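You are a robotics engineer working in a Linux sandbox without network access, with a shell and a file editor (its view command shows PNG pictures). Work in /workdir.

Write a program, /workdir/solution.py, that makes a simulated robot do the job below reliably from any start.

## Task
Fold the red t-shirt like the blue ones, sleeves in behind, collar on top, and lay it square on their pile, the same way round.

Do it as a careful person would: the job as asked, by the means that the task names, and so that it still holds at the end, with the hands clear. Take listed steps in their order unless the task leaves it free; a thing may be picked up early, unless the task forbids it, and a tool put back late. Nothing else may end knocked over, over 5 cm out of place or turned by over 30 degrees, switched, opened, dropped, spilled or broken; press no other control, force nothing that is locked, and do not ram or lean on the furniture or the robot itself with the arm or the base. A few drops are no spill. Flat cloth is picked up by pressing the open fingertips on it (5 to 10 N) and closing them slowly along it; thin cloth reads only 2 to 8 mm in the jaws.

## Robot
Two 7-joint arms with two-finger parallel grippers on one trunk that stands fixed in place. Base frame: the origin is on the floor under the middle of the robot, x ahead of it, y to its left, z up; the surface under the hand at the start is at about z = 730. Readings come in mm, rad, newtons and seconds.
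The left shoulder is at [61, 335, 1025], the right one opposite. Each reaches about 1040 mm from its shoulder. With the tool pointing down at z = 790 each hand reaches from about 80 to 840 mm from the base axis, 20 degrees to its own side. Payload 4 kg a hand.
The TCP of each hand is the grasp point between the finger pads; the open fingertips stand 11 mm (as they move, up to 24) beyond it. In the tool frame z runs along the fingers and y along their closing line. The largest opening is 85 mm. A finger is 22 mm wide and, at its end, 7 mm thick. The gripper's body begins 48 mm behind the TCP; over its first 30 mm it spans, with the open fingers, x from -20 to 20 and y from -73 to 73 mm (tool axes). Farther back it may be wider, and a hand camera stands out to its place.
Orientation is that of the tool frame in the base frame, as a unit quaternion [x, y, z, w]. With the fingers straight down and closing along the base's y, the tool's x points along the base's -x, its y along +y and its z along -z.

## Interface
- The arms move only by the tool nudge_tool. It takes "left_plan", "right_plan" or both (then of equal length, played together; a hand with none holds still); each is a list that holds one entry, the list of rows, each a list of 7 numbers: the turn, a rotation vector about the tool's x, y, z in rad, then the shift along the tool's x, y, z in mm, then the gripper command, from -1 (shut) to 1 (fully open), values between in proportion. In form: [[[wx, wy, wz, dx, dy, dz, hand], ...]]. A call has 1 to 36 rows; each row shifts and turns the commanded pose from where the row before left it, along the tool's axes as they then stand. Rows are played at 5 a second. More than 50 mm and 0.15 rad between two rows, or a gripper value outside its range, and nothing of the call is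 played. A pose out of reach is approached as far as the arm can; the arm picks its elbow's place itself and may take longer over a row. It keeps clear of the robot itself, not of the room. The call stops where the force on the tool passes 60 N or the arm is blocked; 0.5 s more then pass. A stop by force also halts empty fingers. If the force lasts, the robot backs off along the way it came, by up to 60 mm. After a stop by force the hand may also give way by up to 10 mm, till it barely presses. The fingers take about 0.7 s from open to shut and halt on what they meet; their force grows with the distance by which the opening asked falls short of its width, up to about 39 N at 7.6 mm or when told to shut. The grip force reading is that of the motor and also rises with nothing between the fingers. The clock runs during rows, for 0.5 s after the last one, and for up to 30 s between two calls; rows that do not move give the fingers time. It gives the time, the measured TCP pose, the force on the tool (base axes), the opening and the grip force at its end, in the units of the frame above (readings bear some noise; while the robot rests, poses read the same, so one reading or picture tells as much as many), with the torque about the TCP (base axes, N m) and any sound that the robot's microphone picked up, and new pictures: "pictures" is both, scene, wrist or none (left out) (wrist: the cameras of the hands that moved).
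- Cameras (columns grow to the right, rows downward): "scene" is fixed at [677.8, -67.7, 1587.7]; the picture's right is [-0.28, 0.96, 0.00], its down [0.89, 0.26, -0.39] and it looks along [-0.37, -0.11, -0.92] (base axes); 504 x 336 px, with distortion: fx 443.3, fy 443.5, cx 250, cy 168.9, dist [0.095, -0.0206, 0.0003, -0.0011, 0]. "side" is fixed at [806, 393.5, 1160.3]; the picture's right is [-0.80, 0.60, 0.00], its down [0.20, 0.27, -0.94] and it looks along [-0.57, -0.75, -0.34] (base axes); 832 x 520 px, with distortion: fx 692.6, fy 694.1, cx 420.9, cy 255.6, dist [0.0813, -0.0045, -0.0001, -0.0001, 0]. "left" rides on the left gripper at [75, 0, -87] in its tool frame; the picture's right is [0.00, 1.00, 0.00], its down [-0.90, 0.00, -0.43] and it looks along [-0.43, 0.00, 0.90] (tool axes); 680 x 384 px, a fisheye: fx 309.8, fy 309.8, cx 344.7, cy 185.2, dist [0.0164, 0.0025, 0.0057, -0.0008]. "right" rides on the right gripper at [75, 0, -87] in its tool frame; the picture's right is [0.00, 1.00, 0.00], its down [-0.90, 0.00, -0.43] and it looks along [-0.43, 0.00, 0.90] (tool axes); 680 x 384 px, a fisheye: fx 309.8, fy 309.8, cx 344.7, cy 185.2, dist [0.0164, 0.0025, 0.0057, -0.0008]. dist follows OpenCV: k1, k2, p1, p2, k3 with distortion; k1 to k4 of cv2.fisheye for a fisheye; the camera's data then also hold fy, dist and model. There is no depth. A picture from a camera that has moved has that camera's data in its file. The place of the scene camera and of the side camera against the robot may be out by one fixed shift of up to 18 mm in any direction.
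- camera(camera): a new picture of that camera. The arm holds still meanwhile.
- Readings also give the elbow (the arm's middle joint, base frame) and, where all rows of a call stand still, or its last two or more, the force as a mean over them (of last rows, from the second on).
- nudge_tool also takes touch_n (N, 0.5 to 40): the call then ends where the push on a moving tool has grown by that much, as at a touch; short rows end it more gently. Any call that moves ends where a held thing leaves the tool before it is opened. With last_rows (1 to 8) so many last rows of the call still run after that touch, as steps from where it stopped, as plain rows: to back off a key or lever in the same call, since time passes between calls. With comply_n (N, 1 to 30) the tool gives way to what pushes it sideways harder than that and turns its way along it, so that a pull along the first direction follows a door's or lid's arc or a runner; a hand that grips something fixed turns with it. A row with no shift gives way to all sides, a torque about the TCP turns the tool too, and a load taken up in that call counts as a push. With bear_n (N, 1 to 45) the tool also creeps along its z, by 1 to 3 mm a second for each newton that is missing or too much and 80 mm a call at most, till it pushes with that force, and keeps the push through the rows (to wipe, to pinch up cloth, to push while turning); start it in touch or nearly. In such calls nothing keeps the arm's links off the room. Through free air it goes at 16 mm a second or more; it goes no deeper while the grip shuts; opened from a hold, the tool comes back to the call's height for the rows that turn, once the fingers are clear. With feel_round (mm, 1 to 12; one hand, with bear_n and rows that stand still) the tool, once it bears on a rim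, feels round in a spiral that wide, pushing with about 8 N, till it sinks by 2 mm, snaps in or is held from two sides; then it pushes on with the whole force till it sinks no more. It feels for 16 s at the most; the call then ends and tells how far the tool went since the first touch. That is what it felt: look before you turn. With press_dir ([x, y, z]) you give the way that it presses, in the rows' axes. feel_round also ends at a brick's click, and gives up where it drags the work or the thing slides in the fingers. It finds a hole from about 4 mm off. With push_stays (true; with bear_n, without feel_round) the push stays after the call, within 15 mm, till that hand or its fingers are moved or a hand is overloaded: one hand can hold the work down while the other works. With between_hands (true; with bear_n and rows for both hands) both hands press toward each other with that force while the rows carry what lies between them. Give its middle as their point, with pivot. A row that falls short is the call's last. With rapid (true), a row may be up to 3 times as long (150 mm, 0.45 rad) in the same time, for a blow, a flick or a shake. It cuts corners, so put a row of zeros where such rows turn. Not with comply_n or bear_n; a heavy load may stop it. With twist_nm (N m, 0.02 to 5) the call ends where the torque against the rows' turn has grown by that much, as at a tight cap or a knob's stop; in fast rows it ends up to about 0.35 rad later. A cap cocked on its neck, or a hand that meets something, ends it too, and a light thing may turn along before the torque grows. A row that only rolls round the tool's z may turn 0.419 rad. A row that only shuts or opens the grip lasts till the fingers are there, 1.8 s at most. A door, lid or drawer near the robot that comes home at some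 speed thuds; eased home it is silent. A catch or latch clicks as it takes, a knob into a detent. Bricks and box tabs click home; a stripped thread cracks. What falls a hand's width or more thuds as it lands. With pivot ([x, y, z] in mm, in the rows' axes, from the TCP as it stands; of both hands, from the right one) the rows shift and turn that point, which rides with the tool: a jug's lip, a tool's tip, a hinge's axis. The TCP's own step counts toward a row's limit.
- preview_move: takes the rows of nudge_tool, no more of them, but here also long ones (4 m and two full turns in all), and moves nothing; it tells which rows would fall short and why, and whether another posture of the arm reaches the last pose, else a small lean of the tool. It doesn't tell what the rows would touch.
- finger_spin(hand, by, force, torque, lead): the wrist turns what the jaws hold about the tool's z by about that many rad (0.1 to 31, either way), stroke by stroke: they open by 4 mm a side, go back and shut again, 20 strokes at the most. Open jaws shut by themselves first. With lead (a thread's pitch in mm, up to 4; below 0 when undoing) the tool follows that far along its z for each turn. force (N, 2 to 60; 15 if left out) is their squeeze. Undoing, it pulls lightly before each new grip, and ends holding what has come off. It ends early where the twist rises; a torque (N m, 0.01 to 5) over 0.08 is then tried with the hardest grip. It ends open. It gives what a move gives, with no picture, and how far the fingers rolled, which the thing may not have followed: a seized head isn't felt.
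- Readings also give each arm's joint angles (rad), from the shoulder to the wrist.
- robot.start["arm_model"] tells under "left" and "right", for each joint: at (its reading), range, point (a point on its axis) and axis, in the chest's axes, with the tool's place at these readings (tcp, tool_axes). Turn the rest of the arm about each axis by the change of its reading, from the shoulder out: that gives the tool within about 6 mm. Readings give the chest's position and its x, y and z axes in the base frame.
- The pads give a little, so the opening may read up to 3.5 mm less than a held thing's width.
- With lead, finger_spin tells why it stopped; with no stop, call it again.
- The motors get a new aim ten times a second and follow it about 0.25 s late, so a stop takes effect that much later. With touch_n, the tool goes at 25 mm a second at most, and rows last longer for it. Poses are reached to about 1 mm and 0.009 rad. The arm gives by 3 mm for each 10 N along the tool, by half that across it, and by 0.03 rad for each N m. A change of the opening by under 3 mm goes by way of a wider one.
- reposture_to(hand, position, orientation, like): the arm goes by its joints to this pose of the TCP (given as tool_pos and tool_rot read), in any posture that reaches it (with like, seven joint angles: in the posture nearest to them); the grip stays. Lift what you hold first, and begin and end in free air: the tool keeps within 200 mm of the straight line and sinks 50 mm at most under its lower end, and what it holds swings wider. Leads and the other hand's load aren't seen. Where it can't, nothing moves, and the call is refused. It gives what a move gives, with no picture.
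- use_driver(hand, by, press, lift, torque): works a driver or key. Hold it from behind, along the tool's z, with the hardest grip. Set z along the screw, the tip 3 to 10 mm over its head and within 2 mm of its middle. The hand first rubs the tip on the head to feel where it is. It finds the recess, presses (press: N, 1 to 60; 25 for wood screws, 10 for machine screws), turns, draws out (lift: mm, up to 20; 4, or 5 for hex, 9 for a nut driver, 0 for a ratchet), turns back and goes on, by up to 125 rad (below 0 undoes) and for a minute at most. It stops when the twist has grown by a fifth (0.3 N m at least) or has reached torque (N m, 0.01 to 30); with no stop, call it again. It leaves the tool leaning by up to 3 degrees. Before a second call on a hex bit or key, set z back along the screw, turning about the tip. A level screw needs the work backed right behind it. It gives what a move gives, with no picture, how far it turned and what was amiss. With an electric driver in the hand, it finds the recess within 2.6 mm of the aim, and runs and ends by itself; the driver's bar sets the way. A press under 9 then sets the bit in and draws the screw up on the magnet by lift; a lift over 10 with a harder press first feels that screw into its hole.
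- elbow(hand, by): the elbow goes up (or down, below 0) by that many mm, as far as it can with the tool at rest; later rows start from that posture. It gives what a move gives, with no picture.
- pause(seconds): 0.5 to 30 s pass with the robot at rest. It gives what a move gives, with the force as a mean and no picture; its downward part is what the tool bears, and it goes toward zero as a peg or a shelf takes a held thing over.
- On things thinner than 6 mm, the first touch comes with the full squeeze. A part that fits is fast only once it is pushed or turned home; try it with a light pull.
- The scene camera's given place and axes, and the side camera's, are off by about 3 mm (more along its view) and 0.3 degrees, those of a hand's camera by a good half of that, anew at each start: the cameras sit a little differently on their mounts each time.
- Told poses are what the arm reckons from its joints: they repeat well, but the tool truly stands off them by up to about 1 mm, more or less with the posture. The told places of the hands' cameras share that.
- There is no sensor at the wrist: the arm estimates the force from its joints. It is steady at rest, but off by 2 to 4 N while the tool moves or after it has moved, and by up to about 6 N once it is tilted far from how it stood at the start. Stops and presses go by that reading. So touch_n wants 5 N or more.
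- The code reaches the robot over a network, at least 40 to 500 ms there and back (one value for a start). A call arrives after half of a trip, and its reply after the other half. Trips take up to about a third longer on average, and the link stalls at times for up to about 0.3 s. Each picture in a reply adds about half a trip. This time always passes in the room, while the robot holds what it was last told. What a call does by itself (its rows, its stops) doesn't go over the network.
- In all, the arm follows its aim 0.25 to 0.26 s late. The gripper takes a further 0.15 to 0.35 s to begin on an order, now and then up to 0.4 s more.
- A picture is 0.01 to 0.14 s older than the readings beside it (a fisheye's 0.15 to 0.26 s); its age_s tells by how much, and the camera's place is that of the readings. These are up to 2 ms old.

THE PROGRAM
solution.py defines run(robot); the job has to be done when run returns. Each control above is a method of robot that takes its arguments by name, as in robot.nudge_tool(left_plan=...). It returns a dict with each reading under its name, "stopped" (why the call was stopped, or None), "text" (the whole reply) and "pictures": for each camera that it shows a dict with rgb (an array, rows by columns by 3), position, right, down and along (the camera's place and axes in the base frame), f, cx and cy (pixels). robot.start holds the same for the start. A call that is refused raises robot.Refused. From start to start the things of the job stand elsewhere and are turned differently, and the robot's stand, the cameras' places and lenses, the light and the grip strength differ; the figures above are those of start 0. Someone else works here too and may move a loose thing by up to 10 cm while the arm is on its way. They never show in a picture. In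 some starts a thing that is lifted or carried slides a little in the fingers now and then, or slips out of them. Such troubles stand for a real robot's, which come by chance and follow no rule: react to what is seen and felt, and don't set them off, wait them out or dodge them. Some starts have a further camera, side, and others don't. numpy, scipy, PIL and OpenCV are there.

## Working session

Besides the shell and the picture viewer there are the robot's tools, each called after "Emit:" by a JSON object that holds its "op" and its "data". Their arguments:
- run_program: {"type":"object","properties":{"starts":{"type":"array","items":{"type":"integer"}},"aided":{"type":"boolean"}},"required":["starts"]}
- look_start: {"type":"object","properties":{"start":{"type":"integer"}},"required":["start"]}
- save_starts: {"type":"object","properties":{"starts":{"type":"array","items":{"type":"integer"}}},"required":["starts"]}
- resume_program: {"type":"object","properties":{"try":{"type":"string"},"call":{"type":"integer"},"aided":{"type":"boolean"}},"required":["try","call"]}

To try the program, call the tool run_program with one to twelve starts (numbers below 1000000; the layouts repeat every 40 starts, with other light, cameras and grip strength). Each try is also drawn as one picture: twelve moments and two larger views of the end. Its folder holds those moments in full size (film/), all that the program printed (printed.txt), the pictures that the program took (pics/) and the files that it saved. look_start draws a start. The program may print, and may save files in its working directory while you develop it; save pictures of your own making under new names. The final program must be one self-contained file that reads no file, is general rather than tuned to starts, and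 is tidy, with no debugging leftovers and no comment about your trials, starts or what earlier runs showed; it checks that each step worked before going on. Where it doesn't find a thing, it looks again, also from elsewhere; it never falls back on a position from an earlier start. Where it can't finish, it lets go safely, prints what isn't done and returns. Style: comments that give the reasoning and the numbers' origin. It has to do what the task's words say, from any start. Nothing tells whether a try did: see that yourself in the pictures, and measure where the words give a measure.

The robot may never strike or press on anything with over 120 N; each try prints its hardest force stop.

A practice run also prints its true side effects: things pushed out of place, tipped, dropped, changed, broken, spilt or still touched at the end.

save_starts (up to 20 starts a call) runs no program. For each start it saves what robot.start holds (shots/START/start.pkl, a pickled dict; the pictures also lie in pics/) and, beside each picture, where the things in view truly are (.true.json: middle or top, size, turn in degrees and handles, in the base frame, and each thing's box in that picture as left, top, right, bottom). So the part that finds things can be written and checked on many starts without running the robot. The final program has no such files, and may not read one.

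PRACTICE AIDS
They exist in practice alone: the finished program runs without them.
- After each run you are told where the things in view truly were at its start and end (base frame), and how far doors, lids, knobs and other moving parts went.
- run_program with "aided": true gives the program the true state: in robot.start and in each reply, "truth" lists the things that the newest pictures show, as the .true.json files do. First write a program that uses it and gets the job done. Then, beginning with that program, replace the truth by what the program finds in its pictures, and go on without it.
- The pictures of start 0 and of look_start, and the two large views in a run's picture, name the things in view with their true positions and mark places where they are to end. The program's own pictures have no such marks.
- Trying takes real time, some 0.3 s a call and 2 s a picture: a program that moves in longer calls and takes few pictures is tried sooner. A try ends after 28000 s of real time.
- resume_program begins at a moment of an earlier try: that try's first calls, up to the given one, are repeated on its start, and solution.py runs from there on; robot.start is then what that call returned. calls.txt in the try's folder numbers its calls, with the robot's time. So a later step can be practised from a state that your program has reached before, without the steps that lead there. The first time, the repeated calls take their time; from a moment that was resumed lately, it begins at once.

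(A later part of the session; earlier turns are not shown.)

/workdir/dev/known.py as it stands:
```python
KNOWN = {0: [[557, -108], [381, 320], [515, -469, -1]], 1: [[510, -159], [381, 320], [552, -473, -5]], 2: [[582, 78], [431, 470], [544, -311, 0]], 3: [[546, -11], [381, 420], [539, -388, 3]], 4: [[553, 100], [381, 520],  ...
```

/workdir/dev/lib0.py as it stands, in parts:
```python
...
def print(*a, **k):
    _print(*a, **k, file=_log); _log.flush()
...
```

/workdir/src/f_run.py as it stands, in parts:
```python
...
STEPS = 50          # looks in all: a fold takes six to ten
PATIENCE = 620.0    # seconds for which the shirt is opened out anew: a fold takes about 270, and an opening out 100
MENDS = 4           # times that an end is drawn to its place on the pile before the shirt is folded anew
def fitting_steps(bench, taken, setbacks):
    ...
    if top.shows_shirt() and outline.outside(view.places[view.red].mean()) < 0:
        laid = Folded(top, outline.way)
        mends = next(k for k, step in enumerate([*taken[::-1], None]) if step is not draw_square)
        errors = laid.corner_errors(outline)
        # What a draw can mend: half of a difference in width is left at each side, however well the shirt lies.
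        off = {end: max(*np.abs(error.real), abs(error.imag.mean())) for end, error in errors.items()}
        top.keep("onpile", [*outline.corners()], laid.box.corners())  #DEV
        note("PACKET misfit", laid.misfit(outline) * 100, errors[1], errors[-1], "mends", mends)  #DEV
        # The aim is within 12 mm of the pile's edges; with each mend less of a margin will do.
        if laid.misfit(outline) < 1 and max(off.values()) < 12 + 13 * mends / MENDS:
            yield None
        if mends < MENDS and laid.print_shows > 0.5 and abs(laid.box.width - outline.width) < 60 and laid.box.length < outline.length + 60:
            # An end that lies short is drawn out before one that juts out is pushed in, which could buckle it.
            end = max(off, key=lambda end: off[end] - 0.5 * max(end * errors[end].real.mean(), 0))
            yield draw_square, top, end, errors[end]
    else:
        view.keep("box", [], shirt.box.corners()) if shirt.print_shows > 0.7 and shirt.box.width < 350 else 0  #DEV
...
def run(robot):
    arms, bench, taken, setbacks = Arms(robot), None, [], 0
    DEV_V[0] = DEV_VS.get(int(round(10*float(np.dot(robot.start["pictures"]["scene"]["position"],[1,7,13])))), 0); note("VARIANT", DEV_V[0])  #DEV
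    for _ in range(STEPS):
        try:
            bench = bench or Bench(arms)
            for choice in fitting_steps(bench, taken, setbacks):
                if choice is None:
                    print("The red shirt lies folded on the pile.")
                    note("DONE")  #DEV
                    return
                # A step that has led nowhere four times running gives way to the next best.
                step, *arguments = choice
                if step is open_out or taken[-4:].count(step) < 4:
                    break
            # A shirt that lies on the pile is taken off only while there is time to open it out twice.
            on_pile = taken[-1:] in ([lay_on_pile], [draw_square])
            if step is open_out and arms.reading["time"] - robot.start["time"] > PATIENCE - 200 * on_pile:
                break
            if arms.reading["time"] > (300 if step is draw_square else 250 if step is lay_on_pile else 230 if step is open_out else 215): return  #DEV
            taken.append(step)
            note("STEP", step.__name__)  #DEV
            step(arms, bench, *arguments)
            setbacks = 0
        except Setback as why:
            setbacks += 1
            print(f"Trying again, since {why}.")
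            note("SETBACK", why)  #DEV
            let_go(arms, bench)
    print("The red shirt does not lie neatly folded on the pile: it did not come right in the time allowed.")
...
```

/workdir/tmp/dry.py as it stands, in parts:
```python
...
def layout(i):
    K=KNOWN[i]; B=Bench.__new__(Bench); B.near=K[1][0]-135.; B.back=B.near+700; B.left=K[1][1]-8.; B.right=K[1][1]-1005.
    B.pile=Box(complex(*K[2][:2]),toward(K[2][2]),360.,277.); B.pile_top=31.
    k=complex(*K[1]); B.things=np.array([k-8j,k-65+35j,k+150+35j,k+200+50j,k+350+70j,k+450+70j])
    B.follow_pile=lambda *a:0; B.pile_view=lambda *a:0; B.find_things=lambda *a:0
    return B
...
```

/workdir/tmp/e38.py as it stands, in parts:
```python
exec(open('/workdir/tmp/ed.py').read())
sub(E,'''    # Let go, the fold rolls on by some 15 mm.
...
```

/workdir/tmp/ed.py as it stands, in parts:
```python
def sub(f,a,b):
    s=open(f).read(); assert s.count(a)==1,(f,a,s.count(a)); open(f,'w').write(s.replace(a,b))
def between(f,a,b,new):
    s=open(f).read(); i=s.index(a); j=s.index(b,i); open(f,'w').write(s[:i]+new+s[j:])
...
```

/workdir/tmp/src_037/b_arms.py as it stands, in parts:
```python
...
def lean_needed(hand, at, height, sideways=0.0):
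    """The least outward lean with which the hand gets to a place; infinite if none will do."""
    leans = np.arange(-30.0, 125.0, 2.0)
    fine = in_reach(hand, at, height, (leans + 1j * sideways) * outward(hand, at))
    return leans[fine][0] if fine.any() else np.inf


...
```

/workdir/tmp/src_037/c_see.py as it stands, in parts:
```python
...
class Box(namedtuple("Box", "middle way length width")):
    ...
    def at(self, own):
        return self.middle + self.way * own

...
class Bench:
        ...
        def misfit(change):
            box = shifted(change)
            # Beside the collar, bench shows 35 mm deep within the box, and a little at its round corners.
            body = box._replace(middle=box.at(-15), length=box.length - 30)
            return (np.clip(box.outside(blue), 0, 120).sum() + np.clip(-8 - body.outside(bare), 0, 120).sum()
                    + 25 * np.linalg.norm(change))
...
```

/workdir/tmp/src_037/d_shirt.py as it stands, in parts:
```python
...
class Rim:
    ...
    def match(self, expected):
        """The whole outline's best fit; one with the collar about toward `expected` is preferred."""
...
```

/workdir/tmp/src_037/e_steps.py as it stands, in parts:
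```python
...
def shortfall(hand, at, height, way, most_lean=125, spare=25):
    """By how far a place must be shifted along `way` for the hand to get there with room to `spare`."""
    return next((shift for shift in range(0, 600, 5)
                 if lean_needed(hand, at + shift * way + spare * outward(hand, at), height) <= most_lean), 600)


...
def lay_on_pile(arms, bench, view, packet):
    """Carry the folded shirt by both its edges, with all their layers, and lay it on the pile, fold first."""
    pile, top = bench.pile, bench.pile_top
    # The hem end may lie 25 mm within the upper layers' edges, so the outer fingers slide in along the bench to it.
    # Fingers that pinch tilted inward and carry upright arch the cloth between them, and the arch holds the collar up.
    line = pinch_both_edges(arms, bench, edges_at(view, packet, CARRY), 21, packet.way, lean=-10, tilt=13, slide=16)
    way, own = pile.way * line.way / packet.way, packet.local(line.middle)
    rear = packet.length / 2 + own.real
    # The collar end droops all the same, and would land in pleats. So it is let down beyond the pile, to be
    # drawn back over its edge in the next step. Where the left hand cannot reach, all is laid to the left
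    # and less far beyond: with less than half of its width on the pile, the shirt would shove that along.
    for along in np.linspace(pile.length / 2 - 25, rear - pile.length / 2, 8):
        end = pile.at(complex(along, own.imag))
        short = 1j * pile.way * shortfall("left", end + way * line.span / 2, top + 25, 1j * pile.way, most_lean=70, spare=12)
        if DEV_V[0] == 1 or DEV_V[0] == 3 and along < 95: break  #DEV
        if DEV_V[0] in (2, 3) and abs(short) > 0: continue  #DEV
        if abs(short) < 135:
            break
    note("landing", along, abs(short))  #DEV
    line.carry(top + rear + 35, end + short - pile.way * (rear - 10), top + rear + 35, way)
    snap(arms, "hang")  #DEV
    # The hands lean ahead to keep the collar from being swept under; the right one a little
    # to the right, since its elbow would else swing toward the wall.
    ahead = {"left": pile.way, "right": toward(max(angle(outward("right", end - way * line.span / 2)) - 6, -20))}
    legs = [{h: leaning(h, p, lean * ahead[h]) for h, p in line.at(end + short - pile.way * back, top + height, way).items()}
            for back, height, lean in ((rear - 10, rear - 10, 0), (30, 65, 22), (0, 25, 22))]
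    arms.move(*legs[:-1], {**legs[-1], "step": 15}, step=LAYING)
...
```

View /workdir/tmp/a1.png

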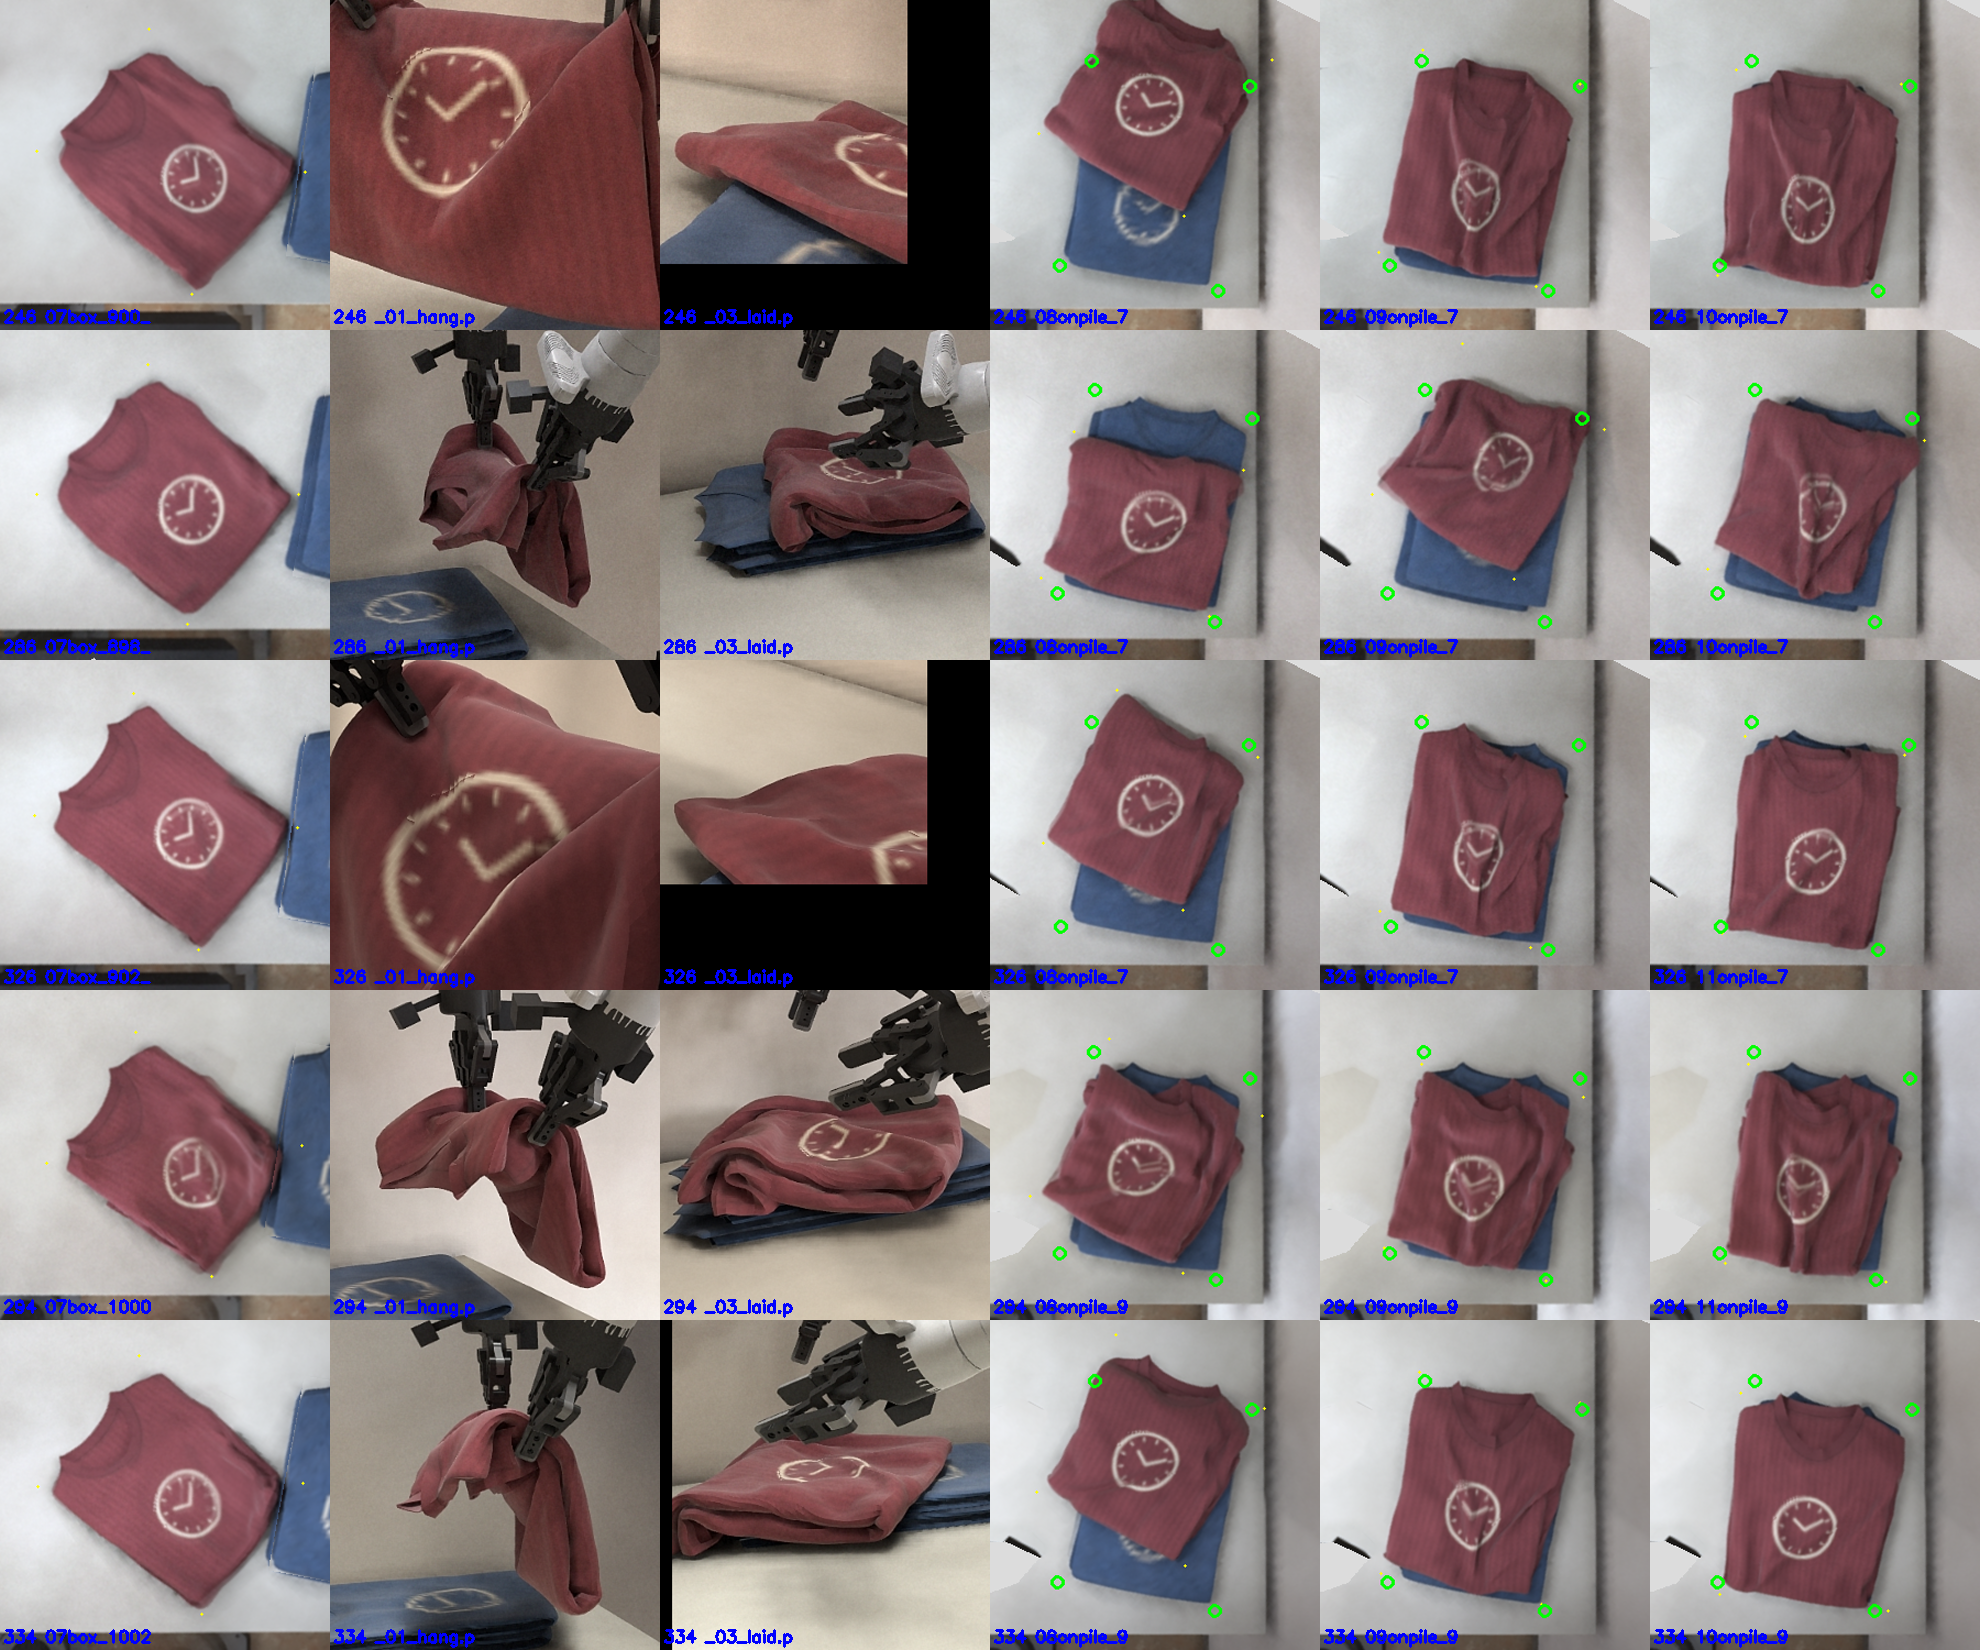

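View /workdir/tmp/a.png

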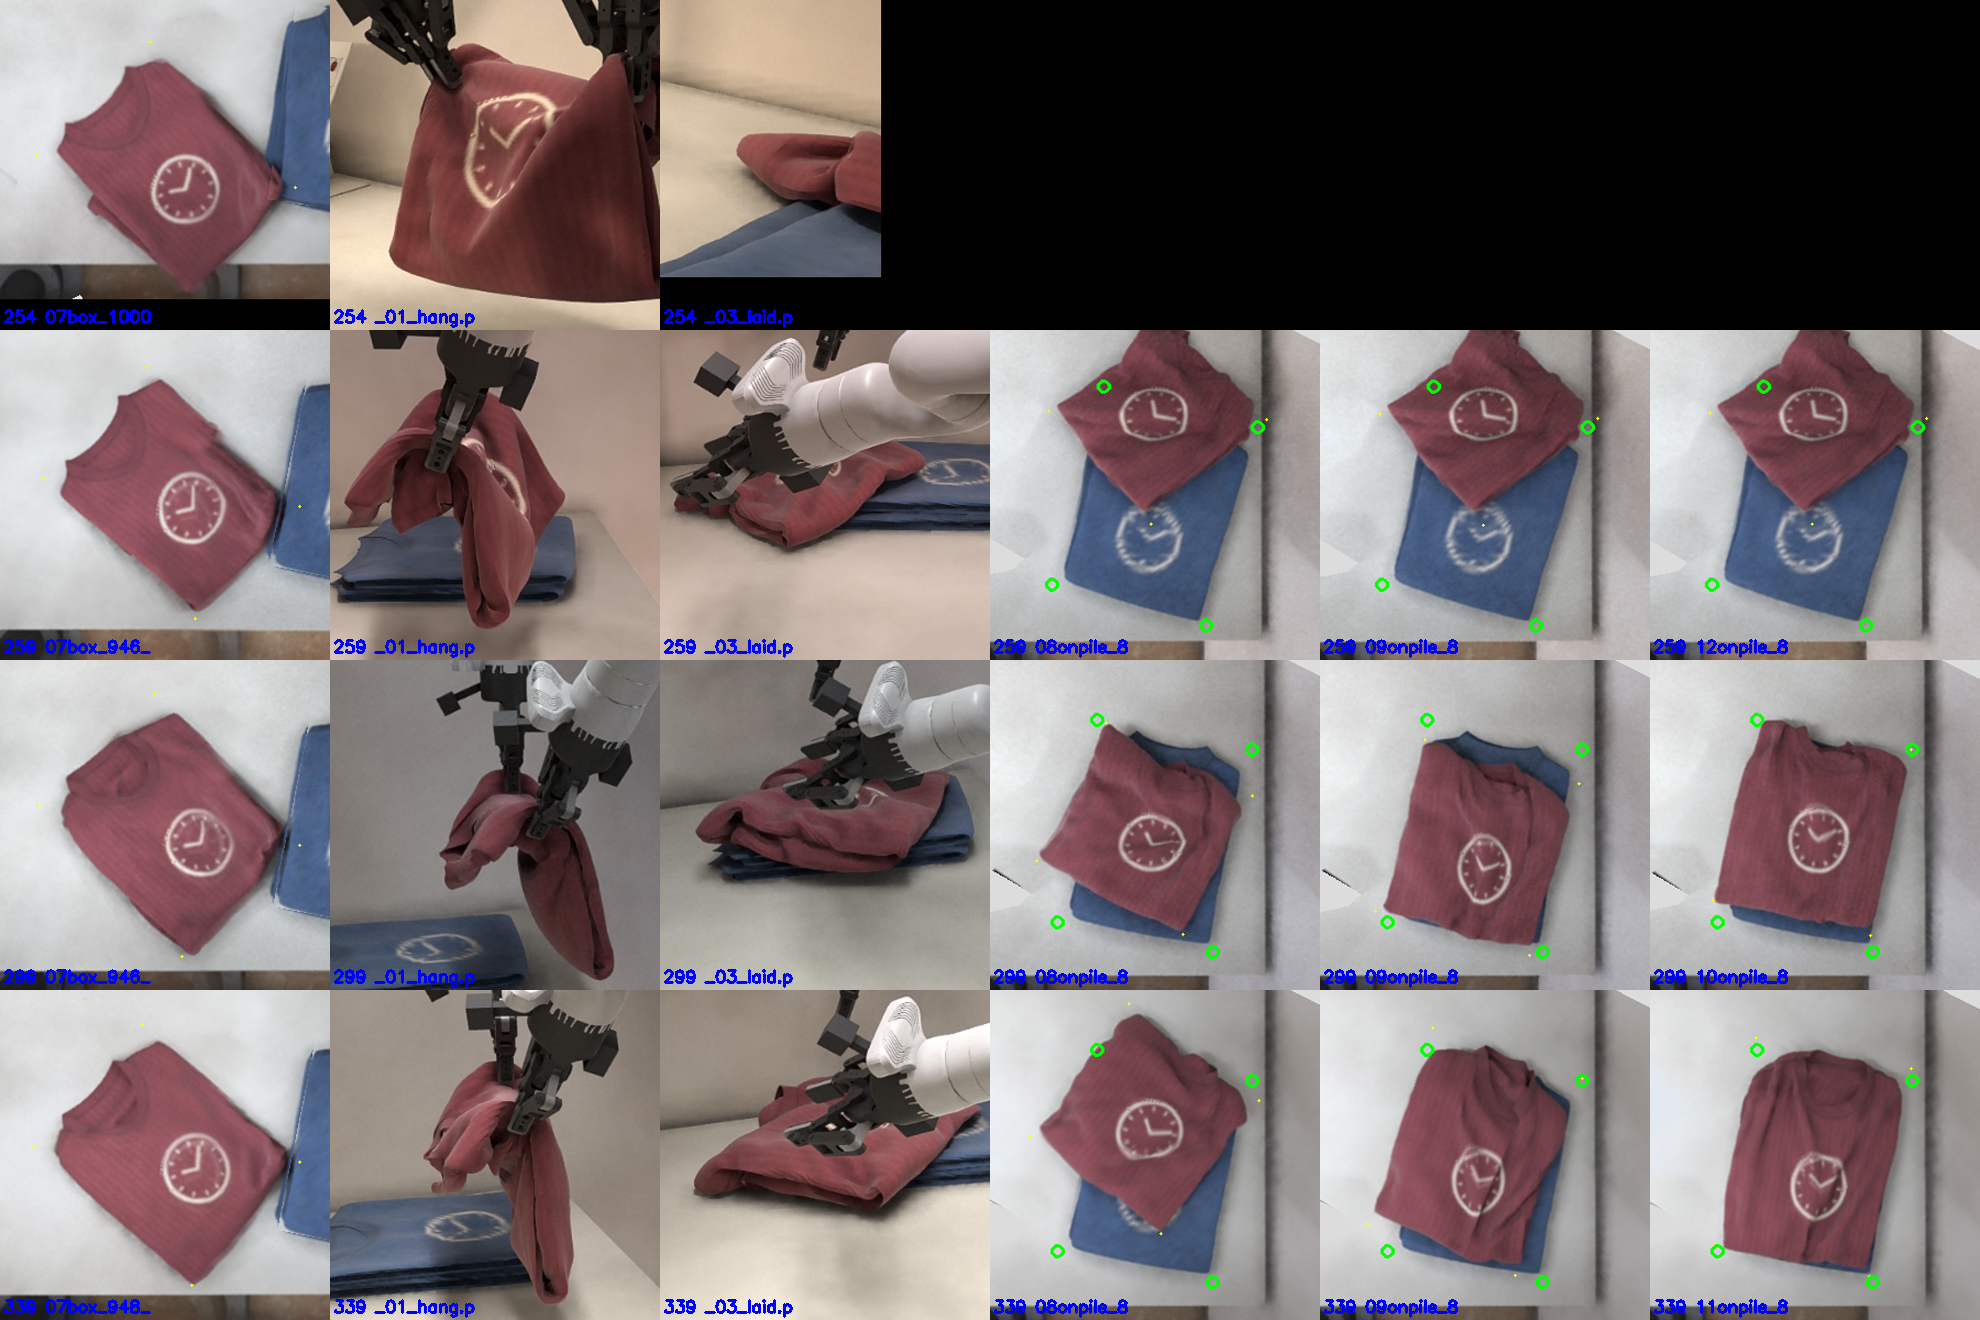

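```bash
cd /workdir && python3 - <<'E'
import re,glob
for d in sorted(glob.glob('runs/036_start*')+glob.glob('runs/038_start*')):
    out=[];last=None;prev=None
    for l in open(d+'/log.txt'):
        if l.startswith('SEE box'):
            m=re.match(r'SEE box \S+ (\S+) (\S+) (\S+) sticks \[(.*)\] print off \(?(\S+?)\)? (\S+)',l)
            last=f"{float(m[2]):.0f}x{float(m[3]):.0f}/p{complex(m[5]).real:.0f}"
        if l.startswith('STEP lay_on_pile'): out.append('| packet '+last)
        if l.startswith('PACKET'): out.append(last)
        if l.startswith('MEND'): out.append('>'+l.split()[1])
        if l.startswith('DONE'): out.append('DONE')
    print(d[5:],*out)
E
cat > tmp/dryv.py <<'E'
import sys
src=open('/workdir/tmp/dry.py').read().split("if __name__")[0]
exec(src)
def note(*a):
    if a[0]=='landing' and a[2]>0: print('   ',i,KNOWN[i][2],np.round(a[1:]))
for i in range(40):
    B=layout(i)
    for along in (155,120,85):
        end=B.pile.at(along); s=shortfall("left", end + 1j*B.pile.way*125, 56, 1j*B.pile.way, most_lean=70, spare=12)
        if s: print(i,KNOWN[i][2],along,s)
    print(i,'two-hand draw',[lean_needed('left',B.pile.at(a+100j),31) for a in (-165,-30,160)]) if lean_needed('left',B.pile.at(160+100j),31)>50 else 0
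E
python3 tmp/dryv.py; sed -n 1,298p src/c_see.py
```

```text
036_start241 | packet 381x283/p3 314x281/p71 >-1 380x284/p0 DONE
036_start243
036_start245 | packet 359x280/p7 305x275/p69 >-1 366x284/p-0 DONE
036_start247 | packet 368x301/p0 | packet 370x296/p-1 | packet 370x291/p-2
036_start249 | packet 369x285/p4 308x286/p69 >-1 370x302/p4 >-1 368x303/p4
036_start250 | packet 378x299/p-1 336x305/p48 >-1 380x306/p-2 >1 383x308/p7 DONE
036_start252 | packet 375x288/p1 314x291/p56 >-1 376x291/p-4 >1 377x294/p2 DONE
036_start255
036_start257
036_start263 | packet 365x287/p-3 317x288/p48 >-1 362x301/p-9 DONE
036_start267
036_start277 | packet 374x302/p13 330x307/p56 >-1 378x302/p1 DONE
038_start242
038_start246 | packet 385x303/p-9 325x304/p55 >-1 377x292/p-4 >-1 377x301/p-6
038_start253
038_start254 | packet 376x291/p-0
038_start258
038_start259 | packet 376x278/p2 284x277/p85 284x276/p85 284x277/p86 283x276/p85 283x276/p86
038_start286 | packet 362x311/p5 272x315/p108 >1 318x302/p85 >-1 336x312/p61
038_start294 | packet 364x290/p2 319x311/p50 >-1 340x299/p38 >1 346x301/p41 >-1 364x295/p17
038_start299 | packet 381x294/p-16 281x297/p77 >-1 324x290/p37 >1 346x292/p39
038_start326 | packet 385x286/p-3 309x282/p72 >-1 368x282/p10 >1 356x286/p27 >-1 361x293/p23
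038_start334 | packet 377x301/p1 319x301/p54 >-1 372x298/p-0 >-1 367x306/p4
038_start339 | packet 379x298/p-11 301x294/p73 >-1 378x286/p-2 >-1 392x287/p-26 >1 385x287/p-7
1 two-hand draw [np.float64(12.0), np.float64(24.0), np.float64(54.0)]
6 [441, -712, -9] 155 125
6 [441, -712, -9] 120 95
6 [441, -712, -9] 85 65
6 two-hand draw [np.float64(46.0), np.float64(72.0), inf]
14 [561, -710, -10] 155 255
14 [561, -710, -10] 120 205
14 [561, -710, -10] 85 160
14 two-hand draw [np.float64(56.0), inf, inf]
17 [531, -594, 1] 155 15
17 two-hand draw [np.float64(32.0), np.float64(44.0), inf]
19 [470, -790, -3] 155 190
19 [470, -790, -3] 120 165
19 [470, -790, -3] 85 140
19 two-hand draw [inf, inf, inf]
20 two-hand draw [np.float64(28.0), np.float64(34.0), np.float64(54.0)]

# ---------------------------------------------------------------------------------------------
# Seeing
# ---------------------------------------------------------------------------------------------
CELL = 2.0          # mm a pixel of the view from above: about what a hand camera resolves from 550 mm
CLOTH = 3.0         # the height of a shirt lying flat
BLUR = 6.0          # red cloth shows so much farther out than blue cloth of the same size
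FOLDED = 20.0       # the height of a folded shirt's outline

# The right half of the open gripper in its own camera's picture: columns from the middle, rows.
OWN_FINGER = np.array([(103, 226), (130, 226), (172, 280), (195, 297), (243, 293), (258, 315), (292, 384),
                       (0, 384), (0, 364), (64, 364), (100, 380), (124, 342), (96, 272)])


def disc(radius):
    size = 2 * int(radius / CELL) + 1
    return cv2.getStructuringElement(cv2.MORPH_ELLIPSE, (size, size))


def seen_from(picture, places, heights):
    """A fisheye picture's colours at these places, as parts of the bench's white, and their weights."""
    colour = np.log(cv2.GaussianBlur(picture["rgb"].astype(np.float32), (0, 0), 0.6) + 4)
    white = (colour[..., 1] > np.percentile(colour[..., 1], 80)) & (np.abs(colour[..., 0] - colour[..., 1]) < 0.25)
    colour = np.exp(colour - np.median(colour[white], axis=0)).astype(np.float32)

    ray = np.dstack([places.real, places.imag, BENCH_Z + heights]) - picture["position"]
    across = ray @ picture["right"] + 1j * (ray @ picture["down"])
    off_axis = np.arctan2(np.abs(across), ray @ picture["along"])
    pixel = unit(across) * off_axis * np.polyval([*picture["dist"][::-1], 1], off_axis ** 2)
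    pixel[off_axis > 1.1] = -9
    column = (picture["cx"] + picture["f"] * pixel.real).astype(np.float32)
    row = (picture["cy"] + picture["fy"] * pixel.imag).astype(np.float32)

    free = np.ones(colour.shape[:2], np.uint8)
    for side in (1, -1):
        cv2.fillPoly(free, [np.int32(OWN_FINGER * [side, 1] + [picture["cx"], 0])], 0)
    free = cv2.distanceTransform(np.pad(free, 1), cv2.DIST_L2, 3)[1:-1, 1:-1]
    # Steep and near views count most: there a fold's height shifts it least.
    far = np.linalg.norm(ray, axis=-1)
    weight = np.clip(cv2.remap(free, column, row, cv2.INTER_LINEAR) / 12 - 0.15, 0, 1) ** 2
    return cv2.remap(colour, column, row, cv2.INTER_LINEAR), weight * (ray[..., 2] / far) ** 16 * (400 / far) ** 4


def largest_patch(mask):
    """A mask's largest piece, with its holes (the print) filled."""
    mask = cv2.morphologyEx(mask.astype(np.uint8), cv2.MORPH_OPEN, disc(2))
    mask = cv2.morphologyEx(mask, cv2.MORPH_CLOSE, disc(4))
    outlines = cv2.findContours(mask, cv2.RETR_EXTERNAL, cv2.CHAIN_APPROX_NONE)[0]
    patch = np.zeros_like(mask)
    if outlines:
        cv2.drawContours(patch, [max(outlines, key=cv2.contourArea)], 0, 1, cv2.FILLED)
    return patch > 0


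class Box(namedtuple("Box", "middle way length width")):
    """A rectangle on the bench; `way` points along its length, to the collar where it has one."""

    @classmethod
    def around(cls, points):
        middle, (a, b), turn = cv2.minAreaRect(xy(points).astype(np.float32))
        return cls(complex(*middle), toward(turn if a > b else turn + 90), max(a, b), min(a, b))

    def facing(self, way):
        """The same rectangle, described from that one of its four directions which is nearest to `way`."""
        quarters = round(angle(way / self.way) / 90)
        sizes = (self.width, self.length) if quarters % 2 else (self.length, self.width)
        return Box(self.middle, self.way * 1j ** quarters, *sizes)

    def at(self, own):
        return self.middle + self.way * own

    def local(self, at):
        return (at - self.middle) / self.way

    def outside(self, at):
        """How far places lie outside the rectangle; below 0 within it."""
        own = self.local(at)
        return np.maximum(np.abs(own.real) - self.length / 2, np.abs(own.imag) - self.width / 2)

    def corners(self):
        return self.at(np.array([a * self.length + b * self.width for a in (0.5, -0.5) for b in (0.5j, -0.5j)]))


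class View:
    """The bench between two corners as from straight above, pieced together from pictures."""

    def __init__(self, pictures, low, high, surface=lambda at: np.zeros(at.shape)):
        self.places = np.arange(high.real, low.real, -CELL)[:, None] + 1j * np.arange(high.imag, low.imag, -CELL)
        heights = surface(self.places) + CLOTH
        colours, weights = map(np.array, zip(*(seen_from(p, self.places, heights) for p in pictures)))
        self.seen = weights.sum(0) > 0
        colour = (colours * weights[..., None]).sum(0) / (weights.sum(0)[..., None] + 1e-30)
        colour[~self.seen] = 1
        self.colour = colour  #DEV
        self.bright = colour[..., 1].astype(np.float32)
        # Log ratios to green don't change in a shadow. The red cloth reads about 0.55 and 0.15,
        # the blue -0.25 and 0.3; the bounds lie halfway to the bench's white.
        reddish, bluish = np.log(colour[..., 0] / colour[..., 1]), np.log(colour[..., 2] / colour[..., 1])
        self.tint = np.hypot(reddish, bluish)
        # A raised fold shows at another place in each picture, so only what is red in all good ones counts.
        agreed = np.all((colours[..., 0] > np.exp(0.27) * colours[..., 1]) | (weights <= 0.02 * weights.max(0)), axis=0)
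        self.red = largest_patch(agreed & (reddish > 0.27) & (bluish > -0.03))
        self.any_blue = (reddish < -0.05) & (bluish - reddish > 0.27)
        self.blue = largest_patch(self.any_blue)

    def shows_shirt(self):
        """Even balled up, the shirt covers more than a square of 150 mm."""
        return self.red.sum() * CELL ** 2 > 150 ** 2

    def dark_lines(self):
        """How much darker than their surroundings narrow things are, from 0 to 1."""
        return 1 - self.bright / cv2.morphologyEx(self.bright, cv2.MORPH_CLOSE, np.ones((21, 21)))

    def rim(self):
        """The red cloth's outline, where it is not merely the end of the pictures, and its outward normals."""
        outlines = cv2.findContours(self.red.astype(np.uint8), cv2.RETR_EXTERNAL, cv2.CHAIN_APPROX_NONE)[0]
        if not outlines:
            raise Setback("the red shirt was not seen")
        cells = tuple(max(outlines, key=len)[:, 0, ::-1].T)
        points = sum(np.roll(self.places[cells], k) for k in range(-2, 3)) / 5
        sense = np.sign(np.sum((points.conjugate() * np.roll(points, -1)).imag))
        normals = -1j * sense * unit(np.roll(points, -5) - np.roll(points, 5))
        true = cv2.erode(self.seen.astype(np.uint8), disc(6))[cells] > 0
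        return points[true], normals[true]

    def rim_along(self, at, way):
        """Where the red cloth ends, going from a place on it along `way`."""
        own = (self.rim()[0] - at) / way
        ahead = own.real[(np.abs(own.imag) < 5) & (own.real > 0)]
        if not ahead.size:
            raise Setback("an edge of the shirt was not seen")
        return at + way * ahead.min()

    def print_on(self, cloth, near=None):
        """The middle of the shirts' round white print on this cloth, and what part of its ring shows."""
        inner = cv2.erode(cloth.astype(np.uint8), disc(6)) > 0
        if not inner.any():
            return 0j, 0.0
        pale = inner & (self.bright > 1.25 * np.median(self.bright[inner])) & (self.tint < 0.6 * np.median(self.tint[inner]))
        ring = np.abs(np.hypot(*np.mgrid[-32:33, -32:33]) * CELL - PRINT_RADIUS) < 4
        shows = cv2.filter2D(cv2.dilate(pale.astype(np.float32), disc(2)), -1, ring / ring.sum(), borderType=cv2.BORDER_CONSTANT)
        if near is not None:
            shows *= np.abs(self.places - near) < 35
        best = shows > 0.9 * shows.max()
        return (self.places[best].mean(), shows.max()) if best.any() else (0j, 0.0)
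    def keep(self, name, marks=(), dots=()):  #DEV
        im = np.clip(self.colour[..., ::-1] * 220, 0, 255).astype(np.uint8); hi = self.places[0, 0]  #DEV
        px = lambda z: (int((hi.imag - z.imag) / CELL), int((hi.real - z.real) / CELL))  #DEV
        for z in dots: cv2.circle(im, px(z), 1, (0, 255, 255), -1)  #DEV
        for z in marks: cv2.circle(im, px(z), 5, (0, 255, 0), 2)  #DEV
        View.count = getattr(View, "count", 0) + 1  #DEV
        cv2.imwrite(f"top_{View.count:02d}{name}_{int(hi.real)}_{int(hi.imag)}.png", im)  #DEV


class Bench:
    """The room there is to work in: the bench's edge, two walls, the pile, and others' things."""

    def __init__(self, arms):
        self.arms = arms
        for hand in HANDS:
            arms.stand_upright(hand, eye(hand, 400 + 1j * SHOULDER[hand].imag, 590))
        # Rows of pictures across all that the arms can reach; more rows if the first don't show both piles.
        pictures = []
        for row, x in enumerate((350, 740, 550, 220)):
            pictures += arms.look({h: eye(h, x + 1j * SHOULDER[h].imag, 590) for h in HANDS})
            view = View(pictures, 100 - 1150j, 1120 + 800j)
            if row > 0 and view.shows_shirt() and view.blue.sum() * CELL ** 2 > 200 ** 2:
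                break
        else:
            raise Setback("the red shirt and the pile of blue ones were not both found")
        self.pile = Box.around(view.places[view.blue])
        self.pile_top = 30.0        # a first guess: two folded shirts
        self.find_edges(view)
        # Until a closer look, all is taken as free between the pile and a shirt's length from it.
        self.left = self.pile.corners().imag.max() + LENGTH
        nearer = self.look_over()
        self.measure_pile(pictures + nearer, nearer[1::2])
        self.find_things(self.view(nearer))
        arms.cleared = self.cleared
        view.keep("wide", [self.near + 1j * self.right, self.back + 1j * self.left, *self.pile.corners()])  #DEV

    def find_edges(self, view):
        """The bench stands square to the robot. Floor shows before it, and a dark seam at each wall."""
        x, y = view.places[:, 0].real, view.places[0].imag
        pile = self.pile.corners()
        beside_pile = np.abs(y - pile.imag.max() - 330) < 220
        bench = (view.seen & (view.tint < 0.15) & (view.bright > 0.5)) | view.red
        self.near = x[(bench[:, beside_pile].mean(axis=1) < 0.5) & (x < self.pile.middle.real)].max(initial=x.min())
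        dark = view.dark_lines()
        self.back = x[np.argmax(np.median(dark[:, beside_pile], axis=1) * (x > pile.real.max()))]
        on_bench = (x > self.near) & (x < self.back)
        self.right = y[np.argmax(np.percentile(dark[on_bench], 30, axis=0) * (y < self.pile.middle.imag))]

    def surface(self, at):
        """The height of what lies under the red shirt at these places."""
        return np.where(self.pile.outside(at) < 0, self.pile_top, 0.0)

    def cleared(self, p):
        """A pose, raised where the fingers would meet the pile, and leaned where the gripper would meet the side wall."""
        # At the pile's height the fingers span 90 by 22 mm, and more if they lean.
        across = 1j * toward(p[ROLL].real)
        fingers = p[AT] + np.array([26 * across, -26 * across, -0.6 * p[LEAN]])
        floor = self.pile_top + 15 if self.pile.outside(fingers).min() < 20 else 0.0
        # The knuckles stand out by up to 73 mm, 70 mm above the fingertips.
        lack = self.right + 77 - p[AT].imag
        sideways = min(p[LEAN].imag, -np.degrees(np.arcsin(min(lack / 70, 0.6)))) if lack > 0 else p[LEAN].imag
        return pose(p[AT], max(p[HEIGHT].real, floor), p[ROLL], complex(p[LEAN].real, sideways), p[GAP])

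    def view(self, pictures):
        return View(pictures, complex(self.near - 60, self.right), complex(self.back, self.left + 160), self.surface)

    def pile_view(self, pictures, height):
        """The pile and what lies round it, all taken to be at one height."""
        return View(pictures, self.pile.middle - 340 - 340j, self.pile.middle + 340 + 340j, lambda at: np.full(at.shape, height))

    def look_over(self):
        """Left and right pictures in turn. The right ones are from over the pile, where its sides don't show."""
        near, far = ({"left": eye("left", complex(self.near + x, self.pile.middle.imag + 500), 520),
                      "right": eye("right", self.pile.middle + ahead, 520)} for x, ahead in ((170, -130), (500, 180)))
        # The hand that has come farther over to the other's side withdraws first.
        off = sum(self.arms.pose(h)[AT].imag - near[h][AT].imag for h in HANDS)
        for hand in HANDS[::-1 if off > 0 else 1]:
            if hand == "left":
                self.arms.move({hand: near[hand]})
            # So near its shoulder, the right arm would swing its elbow into the wall unless it went by its joints.
            if hand == "right" or self.arms.swing(hand) > 50:
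                self.arms.stand_upright(hand, near[hand])
        return self.arms.look(near) + self.arms.look(far)

    def survey(self):
        """Views of the whole place of work and of the pile's top; notes where the pile now is."""
        pictures = self.look_over()
        self.follow_pile(self.pile_view(pictures[1::2], self.pile_top))
        top = self.pile_view(pictures[1::2], self.pile_top + FOLDED)
        # If the shirt doesn't show, look again from other places: by the bench's edge, and farther to the left.
        for x in (self.near, self.near + 450):
            view = self.view(pictures)
            if view.shows_shirt():
                return view, top
            pictures += self.arms.look({"left": eye("left", complex(x, self.left), 560),
                                        "right": eye("right", complex(max(x, 400), self.left - 520), 560)})
        return self.view(pictures), top

    def measure_pile(self, pictures, from_above):
        """The lines of sight to the pile's print meet at the height of its top."""
        sights = []
        for picture in pictures:
            view = self.pile_view([picture], self.pile_top)
            at, shows = view.print_on(view.seen & (self.pile.outside(view.places) < -25))
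            if shows > 0.6:
                x, y, z = picture["position"]
                sights.append((at, (complex(x, y) - at) / (z - BENCH_Z - self.pile_top)))
        if not sights:
            raise Setback("the print on the pile was not seen")
        at, slope = np.array(sights).T
        slope -= slope.mean()
        self.pile_top -= np.sum(at * slope.conj()).real / (np.sum(np.abs(slope) ** 2) + 0.01)
        view = self.pile_view(from_above, self.pile_top)
        box = Box.around(view.places[view.blue])
        # The print lies below the middle of a folded shirt, away from the collar.
        self.pile = box._replace(way=-box.way * np.sign(box.local(at.mean()).real))
        note("pile measured", self.pile.middle, angle(self.pile.way), box.length, box.width, "top", self.pile_top, "sights", len(sights))  #DEV

    def follow_pile(self, view):
        """Note where the pile lies; if it is half covered, shift it by the least that leaves no blue outside and no bench inside."""
        if view.blue.sum() * CELL ** 2 > 0.8 * self.pile.length * self.pile.width:
            box = Box.around(view.places[view.blue]).facing(self.pile.way)
            if max(abs(box.length - self.pile.length), abs(box.width - self.pile.width)) < 10:
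                self.pile = self.pile._replace(middle=box.middle, way=box.way)
                note("pile", self.pile.middle, angle(self.pile.way), "direct")  #DEV
                return
        cloth = cv2.dilate((largest_patch(view.red | view.any_blue) | view.red | view.blue).astype(np.uint8), disc(6)) > 0
        blue = view.places[cv2.erode(view.any_blue.astype(np.uint8), disc(4)) > 0][::3]
        bare = view.places[view.seen & ~cloth][::3]

        def shifted(change):
            return self.pile._replace(middle=self.pile.middle + complex(*change[:2]), way=self.pile.way * toward(change[2] / 3))

        def misfit(change):
            box = shifted(change)
            # Beside the collar, bench shows 35 mm deep within the box, and a little at its round corners.
            body = box._replace(middle=box.at(-15), length=box.length - 30)
            return (np.clip(box.outside(blue), 0, 120).sum() + np.clip(-8 - body.outside(bare), 0, 120).sum()
                    + 25 * np.linalg.norm(change))
        self.pile = shifted(minimize(misfit, np.zeros(3), method="Nelder-Mead",
                                     options={"initial_simplex": 10 * np.eye(4, 3, -1), "xatol": 0.5, "fatol": 5}).x)
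        note("pile", self.pile.middle, angle(self.pile.way))  #DEV

    def find_things(self, view):
        """Whatever is tinted or dark on the bench, and is no shirt, must not be brushed."""
        at = view.places
        shirts = cv2.dilate(view.red.astype(np.uint8), disc(50)) > 0
        things = ((view.tint > 0.17) | (view.dark_lines() > 0.25)) & ~shirts & (at.imag > self.pile.corners().imag.max() + 60)
        things &= (at.real > self.near + 20) & (at.real < self.back - 40)
        things = cv2.morphologyEx(things.astype(np.uint8), cv2.MORPH_OPEN, disc(2)) > 0
        self.things = at[things]
        self.left = self.things.imag.min(initial=self.pile.corners().imag.max() + 700)
        note("bench near", self.near, "back", self.back, "right", self.right, "left", self.left)  #DEV
```

```bash
cd /workdir && grep -E "^pile|^STEP" runs/038_start254/log.txt; python3 - <<'E'
exec(open('tmp/ed.py').read())
between(E,'''    # The collar end droops all the same''','''    note("landing"''','''    # The collar end droops all the same, and would land in pleats. So it is let down beyond the pile, to be
    # drawn back over its edge in the next step. Where the left hand cannot reach, the shirt is laid to the
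    # left for the right hand to draw over, which skews it; so it then goes less far beyond, down to the
    # 85 mm with which the collar still drops over the edge.
    for along in np.linspace(pile.length / 2 - 25, 85, 5):
        end = pile.at(complex(along, own.imag))
        short = 1j * pile.way * shortfall("left", end + way * line.span / 2, top + 25, 1j * pile.way, most_lean=70, spare=12)
        if abs(short) < 130:
            break
''')
sub(F,'''        # The aim is within 12 mm''','''        print(f"On the pile it measures {laid.box.length:.0f} by {laid.box.width:.0f} mm, with {laid.misfit(outline):.0%} of the error allowed.")
        # The aim is within 12 mm''')
sub(F,'''            note("STEP", step.__name__)  #DEV
''','''            print(f"Next: {step.__name__.replace('_', ' ')}.")
            note("STEP", step.__name__)  #DEV
''')
sub(F,'PATIENCE = 620.0','PATIENCE = 650.0')
E
cat > tidy.sh <<'E'
#!/bin/bash
cd /workdir; cat src/a_head.py src/b_arms.py src/c_see.py src/d_shirt.py src/e_steps.py src/f_run.py | grep -v '#DEV' > solution.py; python3 -m py_compile solution.py && wc -l solution.py; grep -nE "note\(|snap|DEV|\.keep|\.info" solution.py; python3 -m pyflakes solution.py 2>&1 | head
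E
chmod +x tidy.sh; ./tidy.sh; python3 tmp/dry.py 1 6 14 17 19 20 | grep -vE "cross|survey| pass"; awk 'length>135' solution.py | wc -l
```

```text
pile measured (565.3-709.6j) -11.0 360.5 279.3 top 29.5 sights 5
pile (564.3-709.7j) -10.5 direct
STEP open_out
pile (564.3-709.7j) -10.5
STEP fold_lengthwise
pile (576.6-720.6j) -11.3 direct
STEP fold_across
pile (576.4-724.8j) -8.4
STEP lay_on_pile
pile (556.8-752.4j) -20.9
1242 solution.py
python3.13: No module named pyflakes
20 [331, 170] mend-1  {'arm': -13, 'wall': 50, 'key': 266, 'table': 69, 'far': 711, 't': 14, 'roll': 0, 'lean': 36, 'front': 413}
[ 7. 75.  5. 78.  5. 18.  5. 28.  7. 18.  6. 20.  7. 14.  7. 22.  6.]
2
```

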